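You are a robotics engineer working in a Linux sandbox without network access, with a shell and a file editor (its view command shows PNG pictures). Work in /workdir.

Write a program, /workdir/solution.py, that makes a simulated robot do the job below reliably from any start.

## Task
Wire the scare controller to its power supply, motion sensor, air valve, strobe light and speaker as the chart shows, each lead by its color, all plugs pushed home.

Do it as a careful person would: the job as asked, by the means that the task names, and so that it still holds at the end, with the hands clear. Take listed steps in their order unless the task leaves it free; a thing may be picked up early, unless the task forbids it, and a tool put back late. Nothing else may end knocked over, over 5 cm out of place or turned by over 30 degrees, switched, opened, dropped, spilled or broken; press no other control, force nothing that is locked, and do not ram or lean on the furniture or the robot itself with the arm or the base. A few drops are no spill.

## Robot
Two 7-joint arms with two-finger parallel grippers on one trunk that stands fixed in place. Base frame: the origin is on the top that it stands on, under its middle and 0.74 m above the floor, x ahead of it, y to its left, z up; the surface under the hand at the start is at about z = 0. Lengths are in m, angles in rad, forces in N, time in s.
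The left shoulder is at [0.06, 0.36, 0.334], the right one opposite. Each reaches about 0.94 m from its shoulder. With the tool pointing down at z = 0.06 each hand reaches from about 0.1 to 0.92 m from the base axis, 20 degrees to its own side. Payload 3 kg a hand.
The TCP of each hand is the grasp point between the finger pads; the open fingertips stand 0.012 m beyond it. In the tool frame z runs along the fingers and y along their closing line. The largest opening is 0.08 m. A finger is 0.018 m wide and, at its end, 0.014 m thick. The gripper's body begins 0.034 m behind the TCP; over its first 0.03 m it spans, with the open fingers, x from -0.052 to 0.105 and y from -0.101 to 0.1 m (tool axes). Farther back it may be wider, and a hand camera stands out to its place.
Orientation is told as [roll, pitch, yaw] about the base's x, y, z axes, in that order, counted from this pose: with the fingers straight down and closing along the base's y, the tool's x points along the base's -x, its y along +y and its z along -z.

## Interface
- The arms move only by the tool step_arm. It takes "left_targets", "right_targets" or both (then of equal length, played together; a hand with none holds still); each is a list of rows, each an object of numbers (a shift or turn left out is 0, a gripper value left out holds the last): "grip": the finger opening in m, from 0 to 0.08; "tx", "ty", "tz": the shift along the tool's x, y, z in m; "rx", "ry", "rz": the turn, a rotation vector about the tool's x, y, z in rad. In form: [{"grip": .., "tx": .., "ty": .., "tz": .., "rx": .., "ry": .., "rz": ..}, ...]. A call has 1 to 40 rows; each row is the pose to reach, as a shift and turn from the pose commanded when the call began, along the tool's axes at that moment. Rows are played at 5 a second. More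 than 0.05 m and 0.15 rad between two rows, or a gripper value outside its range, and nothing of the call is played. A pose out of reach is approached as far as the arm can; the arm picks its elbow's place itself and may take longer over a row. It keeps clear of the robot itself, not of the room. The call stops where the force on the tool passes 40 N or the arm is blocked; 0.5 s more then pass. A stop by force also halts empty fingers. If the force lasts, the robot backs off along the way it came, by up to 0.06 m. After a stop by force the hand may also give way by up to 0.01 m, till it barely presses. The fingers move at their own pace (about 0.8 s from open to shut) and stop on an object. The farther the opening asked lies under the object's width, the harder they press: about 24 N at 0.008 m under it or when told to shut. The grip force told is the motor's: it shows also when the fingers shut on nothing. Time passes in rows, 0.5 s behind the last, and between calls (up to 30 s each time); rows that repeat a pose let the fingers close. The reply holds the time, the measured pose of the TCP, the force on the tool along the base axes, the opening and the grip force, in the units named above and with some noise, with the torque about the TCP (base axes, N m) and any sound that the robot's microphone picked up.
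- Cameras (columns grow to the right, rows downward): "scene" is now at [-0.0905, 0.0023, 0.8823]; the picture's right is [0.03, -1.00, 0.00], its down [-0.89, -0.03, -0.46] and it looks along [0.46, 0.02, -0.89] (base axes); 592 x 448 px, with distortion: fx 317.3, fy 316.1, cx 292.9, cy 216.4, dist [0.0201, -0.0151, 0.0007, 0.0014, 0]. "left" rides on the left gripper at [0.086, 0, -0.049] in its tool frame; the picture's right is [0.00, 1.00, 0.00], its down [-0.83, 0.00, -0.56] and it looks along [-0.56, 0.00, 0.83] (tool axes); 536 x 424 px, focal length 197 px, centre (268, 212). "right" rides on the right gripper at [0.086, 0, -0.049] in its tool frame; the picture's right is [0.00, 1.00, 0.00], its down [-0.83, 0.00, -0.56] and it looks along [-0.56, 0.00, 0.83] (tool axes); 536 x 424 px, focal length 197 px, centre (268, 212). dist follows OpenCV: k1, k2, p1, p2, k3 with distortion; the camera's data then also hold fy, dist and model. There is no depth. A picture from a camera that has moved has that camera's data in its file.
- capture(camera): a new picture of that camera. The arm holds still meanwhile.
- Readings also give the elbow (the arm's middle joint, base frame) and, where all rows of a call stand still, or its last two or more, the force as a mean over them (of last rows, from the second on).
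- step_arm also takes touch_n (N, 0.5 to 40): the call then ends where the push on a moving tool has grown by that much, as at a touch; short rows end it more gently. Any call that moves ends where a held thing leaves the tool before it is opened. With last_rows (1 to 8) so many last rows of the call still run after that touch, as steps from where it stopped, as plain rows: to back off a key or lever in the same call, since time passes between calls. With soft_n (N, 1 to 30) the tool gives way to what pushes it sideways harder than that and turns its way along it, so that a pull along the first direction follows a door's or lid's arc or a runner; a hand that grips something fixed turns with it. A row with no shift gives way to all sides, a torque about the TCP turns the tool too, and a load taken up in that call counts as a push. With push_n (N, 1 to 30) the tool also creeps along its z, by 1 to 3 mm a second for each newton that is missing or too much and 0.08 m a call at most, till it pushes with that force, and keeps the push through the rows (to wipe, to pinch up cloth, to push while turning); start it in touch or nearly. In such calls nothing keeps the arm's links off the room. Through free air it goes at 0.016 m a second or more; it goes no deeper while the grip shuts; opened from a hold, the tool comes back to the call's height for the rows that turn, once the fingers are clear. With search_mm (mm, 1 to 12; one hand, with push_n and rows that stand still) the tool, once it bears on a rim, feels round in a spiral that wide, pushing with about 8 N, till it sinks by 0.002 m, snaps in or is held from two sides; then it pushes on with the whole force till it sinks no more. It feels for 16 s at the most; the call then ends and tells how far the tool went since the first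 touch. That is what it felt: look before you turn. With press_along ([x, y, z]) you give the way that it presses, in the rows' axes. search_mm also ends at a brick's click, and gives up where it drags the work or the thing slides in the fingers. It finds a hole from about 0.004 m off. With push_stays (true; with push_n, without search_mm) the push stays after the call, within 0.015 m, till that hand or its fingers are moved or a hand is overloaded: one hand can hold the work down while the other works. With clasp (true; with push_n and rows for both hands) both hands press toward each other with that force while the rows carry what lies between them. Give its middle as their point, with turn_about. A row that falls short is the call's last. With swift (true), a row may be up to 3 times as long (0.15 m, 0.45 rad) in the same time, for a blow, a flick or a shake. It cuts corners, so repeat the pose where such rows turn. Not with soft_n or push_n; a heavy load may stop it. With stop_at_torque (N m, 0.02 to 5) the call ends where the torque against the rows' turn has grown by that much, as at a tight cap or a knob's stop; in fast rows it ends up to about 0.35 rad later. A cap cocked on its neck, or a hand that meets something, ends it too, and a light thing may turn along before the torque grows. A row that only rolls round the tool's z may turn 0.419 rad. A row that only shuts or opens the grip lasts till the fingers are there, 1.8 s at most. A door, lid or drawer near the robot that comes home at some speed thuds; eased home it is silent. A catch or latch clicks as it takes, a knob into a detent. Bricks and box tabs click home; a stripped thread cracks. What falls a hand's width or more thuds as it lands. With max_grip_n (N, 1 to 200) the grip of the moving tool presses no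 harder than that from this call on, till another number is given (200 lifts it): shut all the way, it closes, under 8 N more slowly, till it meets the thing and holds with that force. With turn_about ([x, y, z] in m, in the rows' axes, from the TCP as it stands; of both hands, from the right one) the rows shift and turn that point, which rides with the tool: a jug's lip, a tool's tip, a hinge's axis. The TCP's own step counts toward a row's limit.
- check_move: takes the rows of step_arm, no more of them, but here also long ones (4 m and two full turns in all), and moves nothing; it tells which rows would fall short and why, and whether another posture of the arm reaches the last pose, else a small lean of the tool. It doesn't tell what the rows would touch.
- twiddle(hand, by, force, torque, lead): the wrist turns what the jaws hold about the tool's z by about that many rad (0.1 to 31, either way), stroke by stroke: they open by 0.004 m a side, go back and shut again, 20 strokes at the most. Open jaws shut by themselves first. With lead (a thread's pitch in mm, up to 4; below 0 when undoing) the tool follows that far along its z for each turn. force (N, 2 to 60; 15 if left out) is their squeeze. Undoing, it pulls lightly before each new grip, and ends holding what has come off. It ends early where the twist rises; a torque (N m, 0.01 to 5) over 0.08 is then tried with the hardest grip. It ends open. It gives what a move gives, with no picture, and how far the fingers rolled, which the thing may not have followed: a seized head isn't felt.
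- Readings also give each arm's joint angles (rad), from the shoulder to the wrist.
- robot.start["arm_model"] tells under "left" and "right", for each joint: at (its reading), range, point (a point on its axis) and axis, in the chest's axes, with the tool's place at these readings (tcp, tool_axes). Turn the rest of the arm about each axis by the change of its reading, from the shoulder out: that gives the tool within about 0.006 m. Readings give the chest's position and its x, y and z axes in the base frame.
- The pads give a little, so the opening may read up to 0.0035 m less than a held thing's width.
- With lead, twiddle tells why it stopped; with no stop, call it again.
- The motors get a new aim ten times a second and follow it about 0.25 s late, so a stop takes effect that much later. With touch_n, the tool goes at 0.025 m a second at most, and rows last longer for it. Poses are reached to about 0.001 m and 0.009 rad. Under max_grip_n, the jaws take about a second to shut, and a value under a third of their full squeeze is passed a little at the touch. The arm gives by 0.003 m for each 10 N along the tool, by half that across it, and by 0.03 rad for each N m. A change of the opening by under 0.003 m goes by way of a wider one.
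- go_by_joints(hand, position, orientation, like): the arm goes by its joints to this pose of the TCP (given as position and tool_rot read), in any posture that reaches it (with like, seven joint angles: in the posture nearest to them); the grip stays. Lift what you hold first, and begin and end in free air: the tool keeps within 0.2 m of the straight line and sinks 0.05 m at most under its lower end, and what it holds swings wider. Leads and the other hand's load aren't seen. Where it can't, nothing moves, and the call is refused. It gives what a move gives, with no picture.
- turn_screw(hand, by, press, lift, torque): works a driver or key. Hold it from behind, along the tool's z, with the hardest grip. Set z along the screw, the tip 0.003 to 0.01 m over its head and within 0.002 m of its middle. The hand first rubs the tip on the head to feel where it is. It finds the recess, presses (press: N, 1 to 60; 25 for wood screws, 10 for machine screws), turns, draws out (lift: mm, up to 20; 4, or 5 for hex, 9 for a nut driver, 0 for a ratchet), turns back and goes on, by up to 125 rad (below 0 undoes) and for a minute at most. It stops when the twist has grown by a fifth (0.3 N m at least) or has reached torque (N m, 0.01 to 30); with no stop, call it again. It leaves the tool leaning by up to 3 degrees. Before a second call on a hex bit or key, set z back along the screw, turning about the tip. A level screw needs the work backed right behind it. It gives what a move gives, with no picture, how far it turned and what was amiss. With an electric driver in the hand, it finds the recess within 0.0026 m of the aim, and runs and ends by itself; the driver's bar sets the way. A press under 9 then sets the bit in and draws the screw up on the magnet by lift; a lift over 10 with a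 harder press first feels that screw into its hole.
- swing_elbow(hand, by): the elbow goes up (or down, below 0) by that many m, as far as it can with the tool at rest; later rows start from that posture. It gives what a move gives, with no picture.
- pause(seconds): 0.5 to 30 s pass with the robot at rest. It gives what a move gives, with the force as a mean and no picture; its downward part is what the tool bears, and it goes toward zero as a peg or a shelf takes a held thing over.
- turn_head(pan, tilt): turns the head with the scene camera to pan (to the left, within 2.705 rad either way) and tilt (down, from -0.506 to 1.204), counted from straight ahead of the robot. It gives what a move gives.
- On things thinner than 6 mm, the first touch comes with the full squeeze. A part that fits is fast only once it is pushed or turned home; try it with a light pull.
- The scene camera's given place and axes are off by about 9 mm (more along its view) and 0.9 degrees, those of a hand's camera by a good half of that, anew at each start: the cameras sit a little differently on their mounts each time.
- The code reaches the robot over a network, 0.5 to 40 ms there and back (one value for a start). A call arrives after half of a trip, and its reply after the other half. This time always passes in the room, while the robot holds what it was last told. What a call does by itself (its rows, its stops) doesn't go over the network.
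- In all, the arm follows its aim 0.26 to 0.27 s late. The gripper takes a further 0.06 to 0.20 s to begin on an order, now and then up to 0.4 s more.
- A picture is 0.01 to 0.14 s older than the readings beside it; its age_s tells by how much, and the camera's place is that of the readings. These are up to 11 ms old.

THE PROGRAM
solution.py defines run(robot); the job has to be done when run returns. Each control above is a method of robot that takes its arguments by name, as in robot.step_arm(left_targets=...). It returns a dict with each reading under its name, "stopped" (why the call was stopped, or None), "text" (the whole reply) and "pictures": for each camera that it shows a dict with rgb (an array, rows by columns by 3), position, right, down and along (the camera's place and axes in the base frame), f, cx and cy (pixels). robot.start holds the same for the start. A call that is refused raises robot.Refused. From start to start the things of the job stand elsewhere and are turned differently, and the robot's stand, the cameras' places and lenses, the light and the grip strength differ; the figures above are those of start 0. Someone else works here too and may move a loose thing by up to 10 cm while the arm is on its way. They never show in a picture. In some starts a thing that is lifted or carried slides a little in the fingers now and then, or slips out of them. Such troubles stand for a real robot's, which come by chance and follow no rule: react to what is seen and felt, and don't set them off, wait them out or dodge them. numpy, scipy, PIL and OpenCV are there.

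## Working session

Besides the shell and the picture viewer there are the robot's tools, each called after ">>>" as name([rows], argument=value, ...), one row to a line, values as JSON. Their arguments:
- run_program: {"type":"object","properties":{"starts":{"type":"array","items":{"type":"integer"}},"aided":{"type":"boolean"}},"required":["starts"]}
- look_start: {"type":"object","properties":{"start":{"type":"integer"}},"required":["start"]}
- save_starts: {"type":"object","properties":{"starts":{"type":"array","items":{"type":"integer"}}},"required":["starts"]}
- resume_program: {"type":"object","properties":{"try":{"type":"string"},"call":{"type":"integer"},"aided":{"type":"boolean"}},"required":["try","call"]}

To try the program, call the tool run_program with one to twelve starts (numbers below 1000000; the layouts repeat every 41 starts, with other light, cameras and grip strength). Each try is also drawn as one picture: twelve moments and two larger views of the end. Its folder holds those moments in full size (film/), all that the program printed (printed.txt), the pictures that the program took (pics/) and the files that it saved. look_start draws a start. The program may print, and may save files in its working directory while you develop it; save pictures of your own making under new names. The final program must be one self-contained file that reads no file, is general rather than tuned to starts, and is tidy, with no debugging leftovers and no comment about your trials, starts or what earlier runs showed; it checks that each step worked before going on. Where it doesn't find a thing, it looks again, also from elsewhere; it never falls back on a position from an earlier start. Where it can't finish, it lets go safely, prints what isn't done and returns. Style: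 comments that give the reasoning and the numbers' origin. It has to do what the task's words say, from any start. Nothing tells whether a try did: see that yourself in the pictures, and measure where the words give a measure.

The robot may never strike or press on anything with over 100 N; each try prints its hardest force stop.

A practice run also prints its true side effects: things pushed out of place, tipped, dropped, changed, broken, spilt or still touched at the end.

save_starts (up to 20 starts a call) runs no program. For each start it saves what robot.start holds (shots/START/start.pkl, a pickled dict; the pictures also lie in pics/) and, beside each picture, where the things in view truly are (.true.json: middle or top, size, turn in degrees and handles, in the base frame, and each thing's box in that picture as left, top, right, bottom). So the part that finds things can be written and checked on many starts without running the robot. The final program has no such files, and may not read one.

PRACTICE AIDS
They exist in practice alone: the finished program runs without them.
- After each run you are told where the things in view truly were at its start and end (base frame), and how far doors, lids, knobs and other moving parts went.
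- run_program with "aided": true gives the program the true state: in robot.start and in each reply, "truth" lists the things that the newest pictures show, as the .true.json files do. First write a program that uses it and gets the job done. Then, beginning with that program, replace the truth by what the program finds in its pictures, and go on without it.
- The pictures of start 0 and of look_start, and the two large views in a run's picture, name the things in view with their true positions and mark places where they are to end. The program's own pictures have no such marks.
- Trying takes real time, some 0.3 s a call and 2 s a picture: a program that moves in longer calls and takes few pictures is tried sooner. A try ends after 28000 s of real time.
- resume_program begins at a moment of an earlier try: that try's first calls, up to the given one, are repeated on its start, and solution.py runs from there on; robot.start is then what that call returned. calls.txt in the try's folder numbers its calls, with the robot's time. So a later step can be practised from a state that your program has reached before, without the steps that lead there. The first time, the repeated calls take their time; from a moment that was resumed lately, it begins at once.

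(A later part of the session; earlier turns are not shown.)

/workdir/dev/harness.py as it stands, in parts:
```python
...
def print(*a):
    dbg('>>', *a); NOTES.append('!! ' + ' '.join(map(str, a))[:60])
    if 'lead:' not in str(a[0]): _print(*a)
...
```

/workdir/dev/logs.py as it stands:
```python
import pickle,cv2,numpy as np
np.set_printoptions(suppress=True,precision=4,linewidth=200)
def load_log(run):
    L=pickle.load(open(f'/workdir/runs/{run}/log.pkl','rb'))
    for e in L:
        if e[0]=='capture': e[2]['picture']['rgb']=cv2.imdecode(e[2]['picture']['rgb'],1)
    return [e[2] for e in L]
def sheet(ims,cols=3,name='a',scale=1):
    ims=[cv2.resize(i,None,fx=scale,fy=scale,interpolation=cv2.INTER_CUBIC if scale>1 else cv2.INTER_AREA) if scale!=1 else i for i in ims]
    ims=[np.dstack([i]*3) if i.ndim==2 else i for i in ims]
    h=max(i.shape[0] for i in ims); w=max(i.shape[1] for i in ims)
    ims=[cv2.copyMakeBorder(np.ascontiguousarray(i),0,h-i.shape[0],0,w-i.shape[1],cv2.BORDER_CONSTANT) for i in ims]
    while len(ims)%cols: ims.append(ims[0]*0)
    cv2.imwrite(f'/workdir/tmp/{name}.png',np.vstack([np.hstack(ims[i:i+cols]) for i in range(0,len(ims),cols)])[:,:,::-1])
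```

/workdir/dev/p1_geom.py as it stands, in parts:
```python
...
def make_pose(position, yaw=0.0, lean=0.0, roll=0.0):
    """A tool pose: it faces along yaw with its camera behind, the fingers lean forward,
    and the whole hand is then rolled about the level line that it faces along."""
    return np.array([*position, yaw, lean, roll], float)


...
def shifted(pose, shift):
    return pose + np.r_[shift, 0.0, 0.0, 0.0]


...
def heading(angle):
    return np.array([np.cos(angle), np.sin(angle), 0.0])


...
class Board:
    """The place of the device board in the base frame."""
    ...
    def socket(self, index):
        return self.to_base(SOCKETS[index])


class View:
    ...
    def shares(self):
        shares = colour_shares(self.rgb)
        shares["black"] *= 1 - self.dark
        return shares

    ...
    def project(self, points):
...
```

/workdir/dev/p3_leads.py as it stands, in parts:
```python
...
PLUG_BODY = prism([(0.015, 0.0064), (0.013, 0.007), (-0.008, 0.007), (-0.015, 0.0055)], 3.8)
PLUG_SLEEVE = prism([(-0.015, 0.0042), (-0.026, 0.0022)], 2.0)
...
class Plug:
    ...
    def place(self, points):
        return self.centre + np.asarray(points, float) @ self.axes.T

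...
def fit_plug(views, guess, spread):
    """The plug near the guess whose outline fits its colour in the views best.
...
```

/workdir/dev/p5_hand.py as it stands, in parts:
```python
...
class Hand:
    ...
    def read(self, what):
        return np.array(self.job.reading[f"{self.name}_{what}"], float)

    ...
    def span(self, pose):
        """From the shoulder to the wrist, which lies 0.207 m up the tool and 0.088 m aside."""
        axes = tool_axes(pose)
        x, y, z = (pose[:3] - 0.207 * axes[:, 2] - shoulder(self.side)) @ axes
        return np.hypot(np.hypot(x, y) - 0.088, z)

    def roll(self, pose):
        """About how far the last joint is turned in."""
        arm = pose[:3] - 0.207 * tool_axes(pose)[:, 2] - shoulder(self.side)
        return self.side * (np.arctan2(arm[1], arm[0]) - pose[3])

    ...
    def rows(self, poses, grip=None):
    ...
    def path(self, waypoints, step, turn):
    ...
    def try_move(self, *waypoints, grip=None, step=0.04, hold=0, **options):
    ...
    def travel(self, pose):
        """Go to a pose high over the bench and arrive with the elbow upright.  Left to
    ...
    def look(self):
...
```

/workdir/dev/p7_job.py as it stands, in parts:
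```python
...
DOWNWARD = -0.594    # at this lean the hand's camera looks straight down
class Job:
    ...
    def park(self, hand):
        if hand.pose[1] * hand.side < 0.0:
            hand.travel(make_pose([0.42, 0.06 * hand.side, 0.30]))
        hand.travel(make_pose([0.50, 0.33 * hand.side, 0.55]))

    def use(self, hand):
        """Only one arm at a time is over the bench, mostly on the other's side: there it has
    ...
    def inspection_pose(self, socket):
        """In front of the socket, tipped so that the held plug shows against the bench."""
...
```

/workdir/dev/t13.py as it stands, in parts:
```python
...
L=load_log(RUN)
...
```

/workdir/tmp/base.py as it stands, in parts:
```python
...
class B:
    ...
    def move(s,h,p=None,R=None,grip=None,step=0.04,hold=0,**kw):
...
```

```bash
cd /workdir/runs; head -42 014_start18/printed.txt
```

```text
lean 0.17 yaw -1.9
   0.38 GI 0.369 -2.62 | GI 0.313 -2.43 | GI 0.277 -2.17 | GI 0.266 -1.88
   0.33 GI 0.334 -2.71 | GI 0.273 -2.50 | GI 0.233 -2.22 | GI 0.221 -1.88
   0.28 GI 0.303 -2.80 | G- 0.236 -2.60 | -- 0.191 -2.28 | -- 0.179 -1.87
   0.23 -- 0.276 -2.92 | G- 0.203 -2.72 | -- 0.154 -2.37 | -- 0.142 -1.86
lean 0.17 yaw -1.4
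   0.38 GI 0.358 -2.15 | GI 0.301 -1.95 | GI 0.264 -1.69 | GI 0.253 -1.38
   0.33 GI 0.325 -2.24 | GI 0.262 -2.03 | GI 0.221 -1.74 | GI 0.210 -1.38
   0.28 GI 0.295 -2.34 | GI 0.227 -2.14 | -- 0.182 -1.82 | -- 0.170 -1.37
   0.23 G- 0.269 -2.46 | -- 0.196 -2.27 | -- 0.147 -1.92 | -- 0.137 -1.37
lean 0.17 yaw -0.7
   0.38 GI 0.339 -1.47 | GI 0.283 -1.26 | GI 0.248 -0.97 | GI 0.241 -0.64
   0.33 GI 0.306 -1.56 | GI 0.245 -1.34 | GI 0.207 -1.03 | -- 0.200 -0.63
   0.28 GI 0.277 -1.67 | GI 0.211 -1.46 | -- 0.170 -1.10 | -- 0.164 -0.61
   0.23 GI 0.253 -1.80 | -- 0.182 -1.61 | -- 0.140 -1.22 | -- 0.137 -0.58
lean 0.17 yaw 0.0
   0.38 GI 0.323 -0.74 | GI 0.270 -0.51 | GI 0.240 -0.21 | GI 0.238  0.14
   0.33 GI 0.290 -0.84 | GI 0.233 -0.60 | -- 0.201 -0.25 | -- 0.198  0.17
   0.28 GI 0.261 -0.95 | -- 0.200 -0.71 | -- 0.166 -0.31 | -- 0.163  0.21
   0.23 GI 0.237 -1.09 | -- 0.172 -0.87 | -- 0.139 -0.42 | -- 0.137  0.29
lean 0.26 yaw -1.9
   0.38 GI 0.385 -2.64 | GI 0.326 -2.46 | GI 0.287 -2.22 | GI 0.272 -1.93
   0.33 GI 0.351 -2.72 | GI 0.287 -2.53 | GI 0.243 -2.27 | GI 0.227 -1.94
   0.28 GI 0.320 -2.82 | G- 0.250 -2.63 | -- 0.202 -2.34 | -- 0.184 -1.94
   0.23 -- 0.293 -2.93 | G- 0.218 -2.74 | -- 0.164 -2.43 | -- 0.146 -1.96
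lean 0.26 yaw -1.4
   0.38 GI 0.368 -2.19 | GI 0.308 -2.00 | GI 0.267 -1.75 | GI 0.252 -1.44
   0.33 GI 0.336 -2.27 | GI 0.270 -2.08 | GI 0.225 -1.81 | GI 0.209 -1.45
   0.28 GI 0.307 -2.38 | GI 0.236 -2.19 | -- 0.186 -1.89 | -- 0.170 -1.46
   0.23 G- 0.283 -2.50 | G- 0.206 -2.32 | -- 0.151 -2.01 | -- 0.137 -1.48
lean 0.26 yaw -0.7
   0.38 GI 0.338 -1.51 | GI 0.280 -1.31 | GI 0.243 -1.03 | GI 0.234 -0.68
   0.33 GI 0.307 -1.61 | GI 0.243 -1.40 | -- 0.204 -1.09 | -- 0.195 -0.68
   0.28 GI 0.280 -1.72 | G- 0.211 -1.53 | -- 0.168 -1.18 | -- 0.162 -0.67
   0.23 G- 0.258 -1.86 | -- 0.184 -1.68 | -- 0.139 -1.33 | -- 0.139 -0.66
lean 0.26 yaw 0.0
   0.38 GI 0.315 -0.77 | GI 0.263 -0.54 | GI 0.233 -0.22 | GI 0.231  0.15
   0.33 GI 0.283 -0.88 | GI 0.227 -0.64 | -- 0.196 -0.27 | -- 0.193  0.18
   0.28 GI 0.256 -1.00 | -- 0.195 -0.76 | -- 0.165 -0.35 | -- 0.163  0.24
   0.23 G- 0.233 -1.15 | -- 0.169 -0.94 | -- 0.143 -0.47 | -- 0.142  0.33
0.333 -0.275 -1.34 0.26 every row is in reach
True 14.9 [ 1.  1. -0.  1. -3.  4.] [ 0.35 -0.43  0.04  3.03 -0.42  0.62  2.08] [ 0.01 -0.37  0.66]
```

```bash
cd /workdir/dev; cat > x_reach.py <<'E'


def run(robot):
    np.set_printoptions(suppress=True, precision=2, linewidth=200)
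    global note, dbg
    note = dbg = lambda *a: None
    job = Job(robot)
    job.board = Board(0.451, -0.055, 0.0)
    for hand in job.hands: job.park(hand)
    hand = job.hands[1]; job.use(hand)
    def route(x, y, yaw, lean):
        g = make_pose([x, y, 0.03], yaw, lean)
        return [shifted(g, [0, 0, 0.08]), g, shifted(g, [0, 0, 0.075]), job.inspection_pose(9), make_pose([0.403, -0.425, 0.085], 0, lean), make_pose([0.403, -0.425, 0.052], 0, lean), make_pose([0.413, -0.425, 0.052], 0, lean), make_pose([0.43, -0.425, 0.052], 0, lean), make_pose([0.43, -0.425, 0.16], 0, lean)]
    print(job.inspection_pose(9))
    for x, y, yaw, lean in ((0.33, -0.13, -1.4, 0.17), (0.33, -0.17, -1.2, 0.17), (0.30, -0.10, -1.6, 0.17), (0.34, -0.2, -1.0, 0.17), (0.28, -0.08, -1.3, 0.17), (0.33, -0.1, -0.5, 0.17), (0.33, -0.13, -1.4, 0.26), (0.30, 0.1, 1.4, 0.17)):
        hand.travel(make_pose([0.42, -0.22, 0.22], 0, DOWNWARD))
        r = route(x, y, yaw, lean)
        print(x, y, yaw, lean, robot.check_move(**hand.rows(hand.path(r, 0.25, 1.0)))['text'][:300])
        for p in r:
            ok = True; e = 0
            for q in hand.path([p], 0.1, 0.6):
                ok &= hand.try_move(q); e = min(e, hand.read('elbow')[1])
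                if e < -0.52: break
            print(ok, '%.3f %5.2f' % (hand.span(p), hand.roll(p)), ((hand.pose - p) * 1000).round(0), hand.read('joint angles'), hand.read('elbow'), e)
            if e < -0.52: break
    job.park(hand)
E
cat p1_geom.py p2_board.py p3_leads.py p4_bench.py p5_hand.py p6_plan.py p7_job.py x_reach.py > ../solution.py
```

```text
(no output)
```

>>> run_program(starts=[18])

```text
start 18: the program ran to its end; ended at 184 s after 146 calls; force stops 0; side effects: none; picture: runs/015_start18/film.png
truly, at the start (base frame, m): yellow lead middle [0.334, -0.078, 0.003]; yellow plug middle [0.301, 0.16, 0.007], turned -173.0 degrees; yellow plug middle [0.365, -0.315, 0.007], turned 8.0 degrees; black lead middle [0.158, -0.139, 0.003]; black plug middle [0.118, 0.096, 0.007], turned 10.0 degrees; green lead middle [0.277, 0.016, 0.003]; green plug middle [0.267, 0.29, 0.007], turned 2.0 degrees; green plug middle [0.285, -0.259, 0.007], turned -178.0 degrees; blue lead middle [0.406, -0.251, 0.003]; blue plug middle [0.398, -0.013, 0.007], turned -178.0 degrees; blue plug middle [0.414, -0.489, 0.007], turned 2.0 degrees; red lead middle [0.281, -0.182, 0.003]; red plug middle [0.24, 0.052, 0.007], turned 10.0 degrees; red plug middle [0.321, -0.416, 0.007], turned 10.0 degrees; wiring chart middle [0.68, -0.059, 0.133], turned -89.0 degrees; short spider leg middle [0.443, 0.357, 0.055], turned 0.0 degrees
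truly, at the end (base frame, m): yellow lead middle [0.334, -0.078, 0.003]; yellow plug middle [0.301, 0.16, 0.007], turned -173.0 degrees; yellow plug middle [0.365, -0.315, 0.007], turned 8.0 degrees; black lead middle [0.158, -0.139, 0.003]; black plug middle [0.118, 0.096, 0.007], turned 10.0 degrees; black plug middle [0.196, -0.373, 0.007], turned -171.0 degrees; green lead middle [0.277, 0.016, 0.003]; green plug middle [0.267, 0.29, 0.007], turned 2.0 degrees; green plug middle [0.285, -0.259, 0.007], turned -178.0 degrees; blue lead middle [0.406, -0.251, 0.003]; blue plug middle [0.398, -0.013, 0.007], turned -178.0 degrees; blue plug middle [0.414, -0.489, 0.007], turned 2.0 degrees; red lead middle [0.281, -0.182, 0.003]; red plug middle [0.24, 0.052, 0.007], turned 10.0 degrees; red plug middle [0.321, -0.416, 0.007], turned 10.0 degrees
2] -0.3277
True 0.255  0.20 [-1.  1. -0. -3.  1.  0.] [ 0.32  0.27 -0.24  2.71  1.55  0.04 -1.45] [ 0.22 -0.33  0.62] -0.3292
True 0.271  0.19 [ 0.  0. -0.  4. -2.  0.] [ 0.33  0.28 -0.26  2.69  1.41  0.06 -1.32] [ 0.22 -0.33  0.61] -0.3288
True 0.255  0.19 [-2. -1.  1. -6.  3. -5.] [ 0.43 -0.27 -0.73  2.9  -0.46  0.31  0.13] [ 0.06 -0.42  0.66] -0.4218
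0.33 -0.13 -1.4 0.26 every row is in reach
True 0.298 -2.22 [ 0.  0. -0.  7.  0. -5.] [-0.71 -0.3   1.59  2.77  0.21  0.55  2.07] [ 0.04 -0.24  0.64] -0.3442
True 0.311 -2.22 [-2. -1. -1. -6.  0.  5.] [-1.25 -0.53  2.27  2.7   0.67  0.37  1.79] [ 0.06 -0.14  0.58] -0.1434
True 0.298 -2.22 [ 2.  1.  0.  1. -3. -2.] [-0.73 -0.55  1.7   2.73  0.64  0.63  1.76] [-0.01 -0.18  0.6 ] -0.1816
True 0.308  0.17 [-1.  2.  1. -3. -4.  2.] [-0.76 -0.    0.58  2.74 -0.11  0.9  -0.09] [ 0.14 -0.38  0.65] -0.375
True 0.223  0.22 [ 1. -1. -1. -4.  4. -4.] [-1.12  0.21  1.09  2.93  0.85 -0.23 -0.92] [ 0.17 -0.42  0.64] -0.4208
True 0.236  0.22 [1. 1. 1. 6. 4. 7.] [-0.99  0.41  0.93  2.9   0.81 -0.39 -0.95] [ 0.21 -0.47  0.6 ] -0.4674
True 0.245  0.21 [ 0. -1.  0. -5. -5.  0.] [-0.92  0.39  0.87  2.86  0.85 -0.36 -0.97] [ 0.22 -0.46  0.6 ] -0.4571
True 0.260  0.20 [-1.  1. -1.  5.  4. -1.] [-0.84  0.4   0.82  2.81  0.88 -0.34 -1.  ] [ 0.22 -0.46  0.6 ] -0.4552
True 0.238  0.20 [-0. -0.  1. -8.  0. -2.] [-0.66 -0.24  0.64  2.91  0.74  0.21 -0.71] [ 0.08 -0.31  0.66] -0.3741
0.3 0.1 1.4 0.17 every row is in reach
True 0.400  0.33 [-1.  1. -0.  4.  3. -5.] [ 0.56  0.32  0.48  2.44 -0.3   0.27 -0.12] [ 0.18 -0.24  0.61] -0.3159
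True 0.415  0.33 [ 2.  1. -0.  3. -1.  0.] [ 0.74  0.53  0.26  2.37 -0.47  0.12  0.01] [ 0.22 -0.19  0.56] -0.1927
True 0.401  0.33 [ 2.  1.  0. -4. -1.  0.] [ 0.55  0.34  0.48  2.42 -0.32  0.27 -0.1 ] [ 0.19 -0.24  0.61] -0.2369
True 0.308  0.17 [-0. -2. -1. -4. -1.  4.] [-0.14  0.01 -0.05  2.74 -0.11  0.89 -0.1 ] [ 0.15 -0.38  0.65] -0.3754
True 0.236  0.21 [ 1.  0.  0.  3.  3. -2.] [-0.24  0.07  0.22  2.92  0.75 -0.02 -0.77] [ 0.16 -0.37  0.65] -0.3747
True 0.246  0.21 [-1. -1. -1.  2.  3. -3.] [-0.61  0.27  0.61  2.85  0.97 -0.18 -1.01] [ 0.21 -0.41  0.62] -0.4072
True 0.255  0.20 [ 1. -0.  1. -5. -6.  1.] [-0.4   0.25  0.41  2.81  0.98 -0.12 -0.99] [ 0.21 -0.39  0.62] -0.3911
True 0.271  0.19 [-1.  0. -1.  3.  3. -2.] [-0.32  0.27  0.33  2.77  0.95 -0.1  -0.97] [ 0.22 -0.39  0.62] -0.386
True 0.255  0.19 [ 0.  1. -1. -3. -8. -7.] [ 0.04 -0.21 -0.25  2.9  -0.09  0.29 -0.12] [ 0.07 -0.38  0.66] -0.3799
```

```bash
cd /workdir/runs; cut -c1-150 015_start18/printed.txt | sed 's/\[ *-\?[0-9]\+\. .*[0-9]\.\] \[/[/' | head -62
```

```text
[ 0.34 -0.42  0.1   0.   -0.5   0.  ]
0.33 -0.13 -1.4 0.17 every row is in reach
True 0.286 -2.19 [-0.66 -0.71  1.66  2.73  0.95  0.74  1.53] [-0.06 -0.16  0.57] -0.3522
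True 0.300 -2.19 [-1.03 -0.73  2.11  2.65  1.21  0.56  1.37] [-0.   -0.12  0.54] -0.1169
True 0.287 -2.19 [-0.69 -0.68  1.67  2.73  0.95  0.72  1.52] [-0.05 -0.17  0.57] -0.1652
True 0.308  0.17 [-1.12  0.    0.94  2.74 -0.12  0.9  -0.09] [ 0.14 -0.38  0.65] -0.3758
True 0.236  0.21 [-0.93  0.06  0.66  2.96 -0.25 -0.03 -0.03] [ 0.15 -0.4   0.64] -0.4
True 0.246  0.21 [-0.3   0.21  0.04  2.94 -0.18 -0.17 -0.08] [ 0.2  -0.4   0.63] -0.3997
True 0.255  0.20 [-0.34  0.22  0.08  2.9  -0.2  -0.15 -0.06] [ 0.2  -0.4   0.62] -0.4039
True 0.271  0.19 [-0.34  0.25  0.1   2.85 -0.2  -0.12 -0.05] [ 0.21 -0.4   0.62] -0.4034
True 0.255  0.19 [-0.72 -0.24  0.66  2.88  0.53  0.31 -0.55] [ 0.08 -0.32  0.66] -0.3715
0.33 -0.17 -1.2 0.17 every row is in reach
True 0.253 -1.91 [-0.16 -0.15  0.86  2.91 -0.16  0.39  2.03] [ 0.07 -0.3   0.65] -0.3404
True 0.270 -1.91 [-1.7  -0.32  2.53  2.86  0.34  0.1   1.71] [ 0.13 -0.2   0.61] -0.1996
True 0.253 -1.91 [-0.51 -0.24  1.3   2.91  0.21  0.37  1.77] [ 0.05 -0.26  0.64] -0.2638
True 0.308  0.17 [-0.44  0.    0.26  2.74 -0.12  0.9  -0.09] [ 0.14 -0.38  0.65] -0.3787
True 0.236  0.21 [-0.57  0.07  0.51  2.93  0.62 -0.02 -0.68] [ 0.16 -0.38  0.65] -0.3774
True 0.246  0.21 [-0.58  0.25  0.51  2.9   0.59 -0.19 -0.68] [ 0.2  -0.41  0.62] -0.407
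True 0.255  0.20 [-0.43  0.24  0.39  2.87  0.64 -0.14 -0.71] [ 0.21 -0.39  0.62] -0.3927
True 0.271  0.19 [-0.35  0.26  0.31  2.82  0.64 -0.11 -0.7 ] [ 0.22 -0.39  0.62] -0.3899
True 0.255  0.19 [-0.15 -0.21 -0.03  2.9   0.08  0.28 -0.25] [ 0.08 -0.37  0.66] -0.3686
0.3 -0.1 -1.6 0.17 every row is in reach
True 0.294 -2.49 [-0.59 -0.4   1.6   2.76  0.57  0.6   2.07] [ 0.   -0.22  0.63] -0.3333
True 0.307 -2.49 [-1.07 -0.6   2.19  2.66  1.01  0.5   1.78] [ 0.02 -0.14  0.57] -0.1351
True 0.294 -2.49 [-0.59 -0.61  1.66  2.73  0.85  0.72  1.89] [-0.05 -0.19  0.59] -0.1872
True 0.308  0.17 [-0.82  0.    0.64  2.73 -0.11  0.9  -0.08] [ 0.14 -0.37  0.65] -0.3731
True 0.236  0.21 [-0.8   0.06  0.64  2.97  0.18 -0.05 -0.35] [ 0.15 -0.39  0.65] -0.3857
True 0.246  0.21 [-0.47  0.22  0.31  2.93  0.23 -0.18 -0.39] [ 0.2  -0.4   0.62] -0.4033
True 0.255  0.20 [-0.42  0.23  0.28  2.9   0.26 -0.14 -0.4 ] [ 0.21 -0.4   0.63] -0.4017
True 0.271  0.19 [-0.37  0.25  0.24  2.85  0.27 -0.13 -0.41] [ 0.21 -0.4   0.62] -0.3966
True 0.255  0.19 [-0.44 -0.21  0.32  2.9   0.31  0.29 -0.41] [ 0.08 -0.34  0.66] -0.3699
0.34 -0.2 -1.0 0.17 every row is in reach
True 0.235 -1.63 [-0.12 -0.17  0.72  2.96 -0.19  0.32  1.76] [ 0.07 -0.31  0.65] -0.3377
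True 0.255 -1.63 [-1.07 -0.77  2.1   2.75  1.49  0.5   0.64] [ 0.   -0.1   0.53] -0.1031
True 0.236 -1.63 [-0.69 -0.71  1.64  2.87  1.13  0.62  0.88] [-0.05 -0.16  0.57] -0.1633
True 0.308  0.17 [-1.71 -0.18  1.58  2.74  0.12  0.9  -0.27] [ 0.15 -0.32  0.65] -0.3153
True 0.236  0.21 [-0.97  0.09  0.58  2.92 -0.7  -0.02  0.3 ] [ 0.15 -0.41  0.64] -0.4148
True 0.246  0.21 [-0.18  0.25 -0.26  2.83 -1.05 -0.16  0.62] [ 0.21 -0.41  0.62] -0.4091
True 0.255  0.20 [-0.2   0.26 -0.23  2.8  -1.04 -0.14  0.63] [ 0.21 -0.41  0.62] -0.4105
True 0.271  0.19 [-0.34  0.27 -0.07  2.77 -1.   -0.1   0.6 ] [ 0.21 -0.42  0.62] -0.4168
True 0.255  0.19 [-1.16 -0.41  1.17  2.84  0.94  0.47 -0.83] [ 0.09 -0.24  0.64] -0.3757
0.28 -0.08 -1.3 0.17 every row is in reach
True 0.291 -2.28 [-0.49 -0.26  1.54  2.79  0.29  0.5   2.07] [ 0.03 -0.25  0.64] -0.3329
True 0.304 -2.28 [-1.14 -0.48  2.32  2.7   0.81  0.35  1.73] [ 0.03 -0.16  0.59] -0.1567
True 0.291 -2.28 [-0.52 -0.39  1.63  2.77  0.57  0.55  1.88] [-0.01 -0.23  0.62] -0.2264
True 0.308  0.17 [-0.61 -0.01  0.42  2.74 -0.11  0.9  -0.09] [ 0.14 -0.37  0.65] -0.3711
True 0.236  0.21 [-0.7   0.06  0.56  2.96  0.25 -0.04 -0.4 ] [ 0.15 -0.38  0.65] -0.3824
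True 0.246  0.21 [-0.5   0.23  0.35  2.93  0.26 -0.18 -0.42] [ 0.2  -0.41  0.63] -0.408
True 0.255  0.20 [-0.4   0.23  0.28  2.89  0.31 -0.14 -0.44] [ 0.21 -0.4   0.62] -0.3952
True 0.271  0.19 [-0.39  0.25  0.27  2.85  0.3  -0.13 -0.45] [ 0.21 -0.4   0.62] -0.3975
True 0.255  0.19 [-0.31 -0.21  0.18  2.9   0.21  0.28 -0.34] [ 0.08 -0.35  0.66] -0.3704
0.33 -0.1 -0.5 0.17 every row is in reach
True 0.279 -1.36 [ 0.33 -0.02  0.41  2.82 -0.5   0.33  1.72] [ 0.11 -0.31  0.65] -0.3352
True 0.296 -1.36 [ 0.96  0.32 -0.28  2.71 -0.88  0.09  2.08] [ 0.18 -0.23  0.61] -0.2305
True 0.279 -1.36 [ 0.91  0.01 -0.17  2.8  -0.54  0.32  1.75] [ 0.12 -0.3   0.65] -0.3033
True 0.308  0.17 [ 0.58  0.01 -0.77  2.74 -0.1   0.89 -0.1 ] [ 0.14 -0.38  0.65] -0.3888
True 0.236  0.21 [ 0.45  0.08 -0.42  2.88  1.02  0.03 -0.99] [ 0.16 -0.35  0.64] -0.3871
True 0.246  0.21 [ 0.32  0.26 -0.24  2.72  1.62  0.04 -1.52] [ 0.22 -0.33  0.62] -0.3277
True 0.255  0.20 [ 0.32  0.27 -0.24  2.71  1.55  0.04 -1.45] [ 0.22 -0.33  0.62] -0.3292
True 0.271  0.19 [ 0.33  0.28 -0.26  2.69  1.41  0.06 -1.32] [ 0.22 -0.33  0.61] -0.3288
True 0.255  0.19 [ 0.43 -0.27 -0.73  2.9  -0.46  0.31  0.13] [ 0.06 -0.42  0.66] -0.4218
0.33 -0.13 -1.4 0.26 every row is in reach
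```

```bash
cd /workdir/dev; cat t13.py | head -22; cat > lib.py <<'E'
# offline access to a logged run
from logs import *
import re,sys
dbg=note=lambda *a:None
truth_near=lambda p:''
exec(''.join(open(f'/workdir/dev/{f}').read() for f in ('p1_geom.py','p2_board.py','p3_leads.py','p4_bench.py','p5_hand.py','p6_plan.py','p7_job.py')))
WIRING={'black':(0,3),'yellow':(1,2),'green':(4,9),'blue':(5,8),'red':(6,7)}
COL={s:c for c,ss in WIRING.items() for s in ss}
class Run:
    def __init__(s,name):
        s.name=name; s.L=load_log(name); s.txt=open(f'/workdir/runs/{name}/log.txt').read().split('\n')
        sights=[]
        num=lambda t:np.array(t.split(),float)
        s.mount={}; cam='left'
        for l in s.txt:
            m=re.search(r'picture (\d+) (\w+)',l)
            if m: cam=m.group(2)
            if l.startswith('sockets'):
                g=re.findall(r'\[([^\]]*)\]',l); o=num(g[1]); s.mount[cam]=num(g[2])/1000
                s.board=Board(o[0],o[1],float(l.split(']')[2].split()[0]))
        class R:
            start=s.L[0]
            def capture(r,camera): return {'pictures':{camera:r.pic}}
        s.robot=R(); s.job=Job(s.robot); s.job.board=s.board; s.job.wiring=WIRING
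        for h in s.job.hands: h.mount=s.mount[h.name]
    def view(s,i):
        e=s.L[i]; s.job.reading=e['reading']; s.robot.pic=e['picture']; h=s.job.hands[e['camera']=='right']; s.job.hand=h
        return h.look()
    def plugs(s,i,c=None): return [t for t in s.L[i]['truth'] or [] if t['name'].endswith('plug') and (c is None or t['name'].startswith(c))]
    def gaps(s,i):
        out={}
        for t in s.plugs(i):
            c=t['name'].split()[0]
            for k in WIRING[c]:
                d=s.board.socket(k)-t['centre']
                if abs(d[1])<0.007 and abs(d[2])<0.007 and d[0]<0.03: out[k]=0.436+0.002*(c in('yellow','green'))-t['centre'][0]
        return out
    def surveys(s):
        return [i for i,e in enumerate(s.L) if i and 'picture' in e and e['picture']['along'][2]<-0.99 and e['picture']['position'][2]>0.28]
E
cat > t17.py <<'E'
from lib import *
res=collections.defaultdict(list)
for r in (0,3,5,16,20,24):
    R=Run(f'012_start{r}'); S=R.surveys()
    for i,j in list(zip(S[::2],S[1::2]))[1::2]:
        V=[R.view(i),R.view(j)]; G={**R.gaps(i),**R.gaps(j)}
        for k in range(10):
            v=min(V,key=lambda v:abs(v.position[1]-R.board.socket(k)[1]))
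            home=Plug(COL[k],R.board.socket(k)-0.015*heading(R.board.yaw),R.board.axes)
            p=fit_plug([v],home,(0.004,0.001,0.0003,0.2,0.02,0.05))
            g=(home.centre-p.centre)[0]
            if k in G:
                res[k].append(((g-G[k])*1000,p.match))
                if G[k]>0.0015 or abs(g-G[k])>0.0015: print(r,i,k,'true',round(G[k]*1000),'seen %.1f m%.2f'%(g*1000,p.match))
            elif p.match>0.3: print(r,i,k,'EMPTY',round(g*1000,1),p.match)
for k in sorted(res):
    a=np.array(res[k]); print(k,COL[k],len(a),'err %.2f sd %.2f  min %.1f max %.1f match min %.2f med %.2f'%(a[:,0].mean(),a[:,0].std(),a[:,0].min(),a[:,0].max(),a[:,1].min(),np.median(a[:,1])))
E
python3 t17.py
```

```text
# replay aim / held fits against truth
from logs import *
import re,sys
dbg=print
exec(open('all.py').read())
RUN='010_start0'
L=load_log(RUN)
b,M=pickle.load(open('../tmp/cal10.pkl','rb')); b=Board(*b)
txt=open(f'../runs/{RUN}/log.txt').read().split('\n')
def view(i):
    e=L[i]; h=e['camera']; r=e['reading']; v=View(e['picture'],M[h])
    for box in (PLATE,DEVICES): v.mark(v.dark,b.to_base(box_corners(box)))
    yaw,roll,pitch=Rotation.from_euler('xyz',r[h+'_tool_rot']).as_euler('ZXY'); pose=make_pose(r[h+'_position'],yaw,-pitch,roll); inner=r[h+'_gripper_width']/2
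    for side in (1,-1):
        pad = ((-0.0095, 0.0095), (side * (inner - 0.001), side * (inner + 0.015)), (-0.012, 0.0125))
        v.mark(v.pads,pose[:3] + box_corners(pad) @ tool_axes(pose).T)
    v.dark|=v.pads
    return v,pose
def truth(i,c,near):
    return min([t for t in L[i]['truth'] if t['name']==c+' plug'],key=lambda t:np.linalg.norm(near-t['centre']))
def err(p,t):
    c=p.place([0.002*(p.colour in('yellow','green')),0,0])
0 25 8 true 0 seen -3.1 m0.68
0 34 8 true 0 seen -4.3 m0.67
0 44 0 true 1 seen -1.2 m0.84
0 44 8 true 0 seen -2.1 m0.70
0 54 0 true 1 seen -1.4 m0.83
0 54 6 true 1 seen -0.8 m0.81
0 54 8 true 0 seen -2.7 m0.69
0 64 0 true 1 seen -1.3 m0.85
0 64 8 true 0 seen -2.6 m0.70
0 64 9 true 0 seen -1.7 m0.80
0 71 0 true 1 seen -0.9 m0.78
0 71 2 true 0 seen -9.1 m0.68
0 71 8 true 0 seen -3.8 m0.70
0 71 9 true 1 seen -1.3 m0.83
0 79 0 true 1 seen -1.5 m0.81
0 79 2 true 0 seen -8.5 m0.70
0 79 5 true 2 seen 0.7 m0.78
0 79 6 true 1 seen -1.1 m0.83
0 83 0 true 1 seen -0.9 m0.79
0 83 2 true 0 seen -8.5 m0.69
0 83 5 true 2 seen 1.2 m0.82
0 83 6 true 1 seen -0.6 m0.87
0 83 9 true 1 seen -1.0 m0.86
0 87 0 true 1 seen -0.9 m0.87
0 87 2 true 0 seen -6.6 m0.73
0 87 5 true 2 seen 0.8 m0.83
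0 87 6 true 1 seen -1.1 m0.82
0 87 9 true 1 seen -1.2 m0.86
3 34 8 true 0 seen -3.0 m0.70
3 44 2 true 0 seen -7.3 m0.73
3 44 5 true 6 seen 5.2 m0.84
3 44 8 true 3 seen 1.1 m0.73
3 51 2 true 1 seen -6.6 m0.76
3 51 5 true 6 seen 5.8 m0.83
3 51 8 true 3 seen 1.3 m0.73
3 60 2 true 1 seen -6.7 m0.72
3 60 5 true 6 seen 5.7 m0.85
3 60 8 true 3 seen -0.6 m0.71
3 70 2 true 1 seen -5.4 m0.78
3 70 5 true 6 seen 6.1 m0.83
3 70 8 true 3 seen 0.1 m0.71
3 70 9 true 0 seen -1.8 m0.82
3 77 2 true 1 seen -7.4 m0.67
3 77 5 true 6 seen 3.0 m0.81
3 77 8 true 3 seen 0.8 m0.71
3 77 9 true 0 seen -1.6 m0.84
5 43 8 true 0 seen -4.9 m0.67
5 52 8 true 0 seen -6.7 m0.62
5 62 8 true 0 seen -5.4 m0.65
5 73 0 true 0 seen -5.5 m0.67
5 73 3 true 0 seen -5.1 m0.65
5 73 8 true 0 seen -7.2 m0.65
5 73 9 true 0 seen -1.9 m0.86
5 77 0 true 0 seen -6.3 m0.51
5 77 3 true 0 seen -5.1 m0.52
5 77 6 true 0 seen -2.3 m0.74
5 77 8 true 0 seen -3.3 m0.69
5 81 0 true 0 seen -5.2 m0.01
5 81 3 true 0 seen -4.0 m0.45
5 81 8 true 0 seen -3.3 m0.74
5 85 0 true 0 seen -7.0 m0.54
5 85 3 true 0 seen -5.3 m0.59
5 85 6 true 0 seen -2.7 m0.75
5 85 8 true 0 seen -3.4 m0.69
16 27 2 true 0 seen -5.5 m0.73
16 37 2 true 0 seen -5.9 m0.74
16 45 2 true 0 seen -4.8 m0.73
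16 51 2 true 0 seen -5.5 m0.76
16 57 2 true 0 seen -7.5 m0.72
16 63 2 true 0 seen -6.5 m0.73
16 71 2 true 0 seen -6.0 m0.71
16 77 2 true 0 seen -7.2 m0.69
16 88 2 true 0 seen -6.3 m0.71
16 97 2 true 0 seen -5.2 m0.75
16 106 2 true 0 seen -5.7 m0.73
16 106 3 true 1 seen -0.9 m0.84
20 37 8 true 0 seen -6.9 m0.64
20 47 2 true 0 seen -5.8 m0.74
20 47 8 true 0 seen -6.2 m0.64
20 57 2 true 0 seen -5.5 m0.68
20 57 8 true 0 seen -4.8 m0.63
20 66 2 true 0 seen -5.8 m0.76
20 66 3 true 1 seen -0.7 m0.83
20 66 8 true 0 seen -5.2 m0.66
20 66 9 true 0 seen -2.0 m0.87
20 76 2 true 0 seen -6.6 m0.74
20 76 8 true 0 seen -7.1 m0.63
20 85 0 true 1 seen -0.9 m0.84
20 85 2 true 0 seen -5.1 m0.75
20 85 8 true 0 seen -6.5 m0.64
20 85 9 true 0 seen -1.9 m0.84
24 31 2 true 0 seen -6.1 m0.76
24 40 2 true 0 seen -5.2 m0.76
24 40 8 true 0 seen -7.0 m0.68
24 48 2 true 0 seen -5.7 m0.79
24 48 8 true 0 seen -6.5 m0.67
24 58 2 true 0 seen -6.0 m0.78
24 58 8 true 0 seen -7.1 m0.65
24 58 9 true 0 seen -2.2 m0.85
24 68 2 true 0 seen -5.0 m0.76
24 68 8 true 0 seen -2.4 m0.69
24 77 2 true 0 seen -5.0 m0.76
24 77 8 true 0 seen -2.5 m0.69
24 77 9 true 0 seen -1.6 m0.81
24 84 2 true 0 seen -6.3 m0.76
24 84 6 true 1 seen -2.1 m0.84
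24 84 8 true 0 seen -6.5 m0.68
24 84 9 true 0 seen -2.2 m0.85
24 93 2 true 0 seen -5.9 m0.74
24 93 6 true 1 seen -1.2 m0.84
24 93 8 true 0 seen -7.5 m0.68
24 93 9 true 0 seen -2.2 m0.85
24 102 2 true 0 seen -5.2 m0.77
24 102 8 true 0 seen -3.3 m0.68
24 102 9 true 0 seen -1.8 m0.84
0 black 17 err -2.74 sd 1.91  min -7.0 max -0.8 match min 0.01 med 0.81
1 yellow 41 err 0.48 sd 0.49  min -0.5 max 1.5 match min 0.80 med 0.82
2 yellow 34 err -6.34 sd 1.13  min -9.1 max -4.8 match min 0.67 med 0.74
3 black 10 err -2.70 sd 1.82  min -5.3 max -0.8 match min 0.45 med 0.83
4 green 28 err -0.13 sd 0.73  min -1.2 max 1.5 match min 0.75 med 0.87
5 blue 42 err 0.26 sd 0.98  min -3.0 max 1.5 match min 0.61 med 0.84
6 red 23 err -0.71 sd 1.23  min -3.1 max 1.0 match min 0.74 med 0.83
7 red 24 err -0.36 sd 0.50  min -1.5 max 0.4 match min 0.81 med 0.86
8 blue 33 err -4.47 sd 1.89  min -7.5 max -1.7 match min 0.62 med 0.68
9 green 21 err -1.73 sd 0.39  min -2.3 max -0.8 match min 0.79 med 0.84
```

```bash
cd /workdir/dev; cat > t18.py <<'E'
from lib import *
ims=[]
for r,i in ((3,70),(5,77)):
    R=Run(f'012_start{r}'); V=[R.view(i),R.view(i+1)]
    for k in range(10):
        v=min(V,key=lambda v:abs(v.position[1]-R.board.socket(k)[1]))
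        home=Plug(COL[k],R.board.socket(k)-0.015*heading(R.board.yaw),R.board.axes)
        c=v.project(home.centre).round().astype(int); w=np.s_[c[1]-26:c[1]+20,max(c[0]-16,0):c[0]+16]
        a=[cv2.resize(x,None,fx=5,fy=5,interpolation=cv2.INTER_NEAREST) for x in (np.clip(v.rgb[w]*1.5,0,255).astype(np.uint8),np.dstack([np.uint8(v.shares[COL[k]][w]*255)]*3))]
        for part in (PLUG_BODY,PLUG_SLEEVE):
            q=(v.project(home.place(part))-[w[1].start,w[0].start]+0.5)*5; cv2.polylines(a[1],[cv2.convexHull(np.int32(q))],True,(255,0,0),1)
        ims.append(np.vstack(a))
sheet(ims,10)
E
python3 t18.py
```

```text
(no output)
```

View /workdir/tmp/a.png

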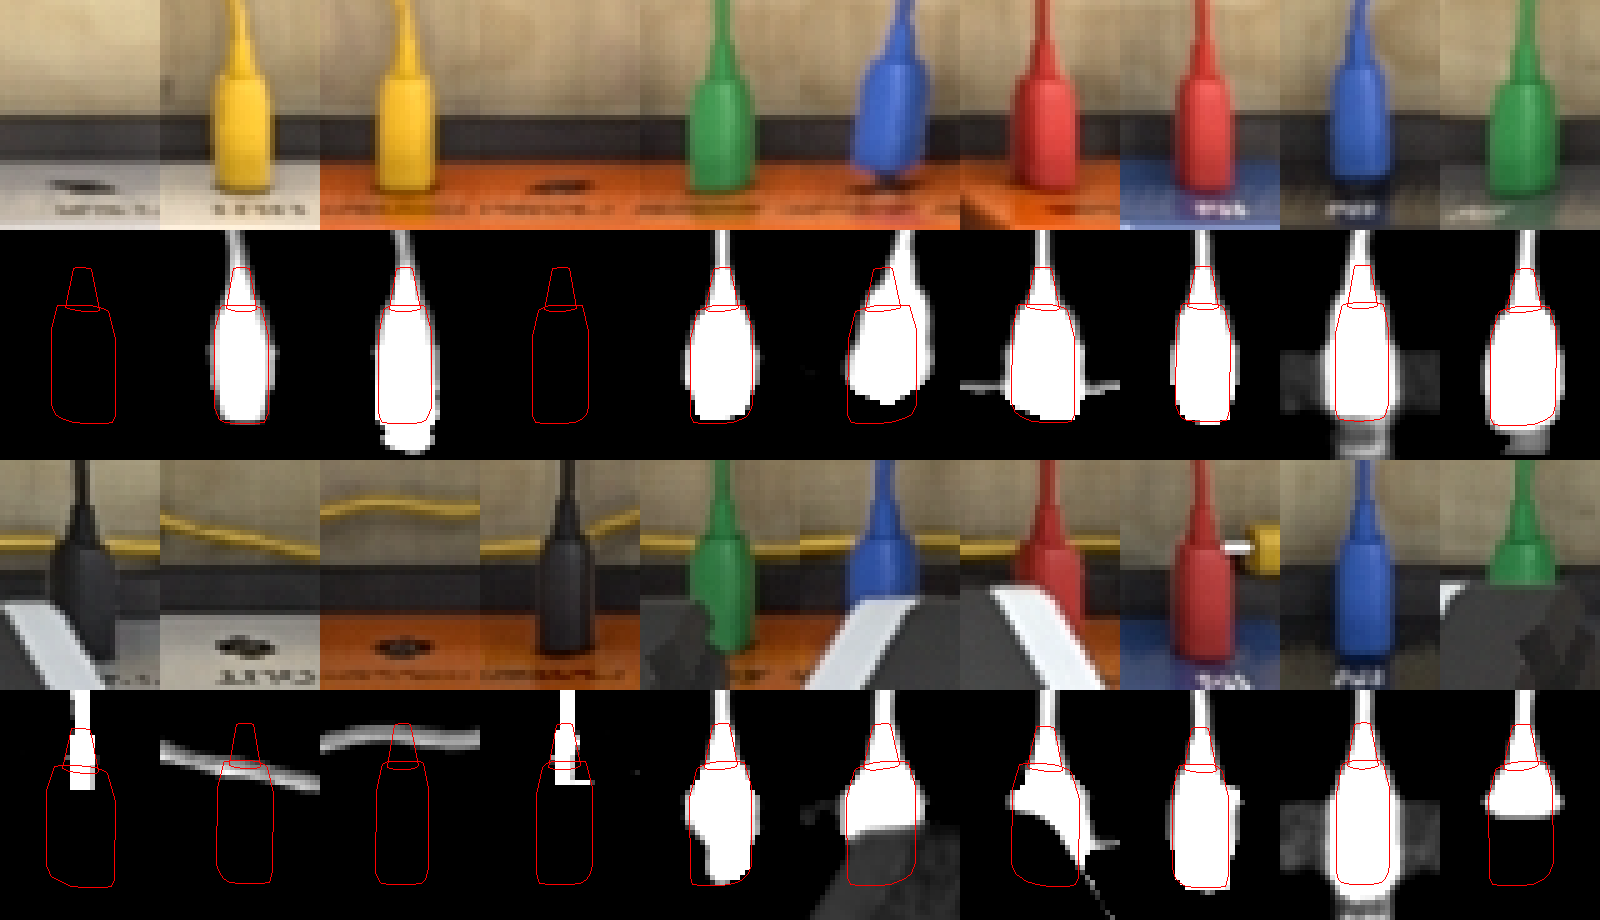

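```bash
cd /workdir/runs; for r in 011_start0 011_start5 011_start20 012_start3 012_start24; do grep -A12 "== step.*cable" $r/log.txt | grep -o " w 0.00[0-9]*" | head -3 | tr '\n' ' '; done; echo; grep -A14 "== step 692.1" 012_start16/log.txt | cut -c1-170 | tail -11; grep -A22 "yellow 2 across left in" 012_start24/log.txt | tail -6 | cut -c1-330;  grep -A12 "green 4 along right move" 012_start20/log.txt | tail -8 | cut -c1-170; cd ../dev;  python3 -c "
from logs import *
import re
L=load_log('012_start16'); M=load_log('012_start20')
t=open('../runs/012_start20/log.txt').read(); k=int(re.search(r'green 4 along right move.*?picture (\d+)',t,re.S).group(1))
t=open('../runs/012_start16/log.txt').read(); j=int(re.search(r'step 692.1.*?picture (\d+)',t,re.S).group(1))
sheet([L[i]['picture']['rgb'] for i in (j,j+1,j+3)]+[M[i]['picture']['rgb'] for i in (k,k+1,k+2)],3,'a')
"
```

```text
 w 0.0032  w 0.0032  w 0.0032  w 0.0027  w 0.0027  w 0.0027  w 0.0032  w 0.0032  w 0.0032  w 0.003  w 0.003  w 0.003  w 0.0031  w 0.0031  w 0.0031 
aim 1 [ 0.3424 -0.0438  0.0079] [ 4.1873 -0.2589] m0.83 c0.00 ERR [ 0.4  0.1 -2.1] tilt 81/90 yaw 57.0
    #453 r t=698.0 [0.3406, -0.0443, 0.0518] [-0.004, -0.167, 0.073] F [-0.7, -0.1, 0.6] w 0.0279    
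    #454 picture 105 right
aim 2 [ 0.3421 -0.0439  0.0092] [ 6.6621 -3.9789] m0.84 c0.01 ERR [ 0.2  0.1 -0.7] tilt 81/94 yaw 57.0
    #455 r t=699.0 [0.3399, -0.0441, 0.0363] [0.003, -0.171, 0.119] F [0.0, 0.3, 0.8] w 0.0279    
    #456 r t=700.9 [0.3407, -0.0436, 0.022] [0.001, -0.173, 0.119] F [1.1, 0.7, 3.4] w 0.0283 {'touch_n': 4.0}   
    #457 r t=702.5 [0.3393, -0.0429, 0.0284] [-0.003, -0.169, 0.121] F [-3.5, -2.3, 22.2] w 0.0028    
>> blue lead: the fingers shut to 0.0028 m
    #458 r t=705.4 [0.3385, -0.0434, 0.03] [-0.007, -0.167, 0.12] F [-0.1, 0.3, 0.2] w 0.0145    
    #459 r t=706.7 [0.3393, -0.0451, 0.1102] [-0.007, -0.167, 0.12] F [0.2, 0.3, 0.8] w 0.0145    
    #460 r t=707.7 [0.3395, -0.0447, 0.1605] [-0.005, -0.169, 0.12] F [0.6, -0.5, -0.6] w 0.0145    
    #98 l t=131.6 [0.401, 0.1317, 0.0489] [-0.002, -0.288, 0.005] F [0.5, 0.7, 0.4] w 0.0135    
    #99 l t=132.3 [0.4116, 0.1318, 0.0504] [0.002, -0.298, -0.003] F [-0.4, -0.1, 0.1] w 0.0135    
    #100 l t=134.1 [0.4191, 0.1331, 0.0488] [0.0, -0.295, -0.004] F [-1.6, -0.8, -2.1] w 0.0135 {'touch_n': 5.0} stopped in row 6 (left hand): the force on the tool changed by as much as was asked; the commanded pose now li  
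pushed [13.0833 -0.5559  0.8145] False
    #101 l t=136.9 [0.4274, 0.1329, 0.0483] [0.005, -0.299, 0.0] F [-0.7, 0.4, -0.5] w 0.0135 {'push_n': 15.0, 'search_mm': 6.0} stopped in row 5 (left hand): it sank and bears again, or is held from two sides; the commanded pose is now th the left tool went since the first touch: [0.0076, 0.0, -0.0002] 
== searched [ 4.7833 -0.3559  1.3145] False
    #272 picture 64 right
aim 1 [0.2945 0.178  0.0074] [78.9117  0.0959] m0.93 c0.00 ERR [ 0.2 -0.9  0.4] tilt 90/90 yaw -10.0
    #273 r t=405.4 [0.2932, 0.1783, 0.0563] [-0.002, -0.089, -0.192] F [-1.2, -0.2, 0.0] w 0.0395    
    #274 picture 65 right
aim 2 [0.2953 0.1778 0.006 ] [79.065   0.3218] m0.93 c0.00 ERR [ 0.1 -1.7 -1. ] tilt 90/90 yaw -10.0
    #275 r t=406.2 [0.2939, 0.1788, 0.0391] [-0.002, -0.089, -0.194] F [0.5, -0.3, 0.4] w 0.0395    
    #276 r t=408.1 [0.2936, 0.1785, 0.0239] [0.004, -0.092, -0.187] F [-0.6, 1.3, 1.2] w 0.0395 {'touch_n': 4.0}   
    #277 r t=411.1 [0.2938, 0.1781, 0.0227] [0.004, -0.092, -0.187] F [-0.1, 0.3, 0.0] w 0.0003    
```

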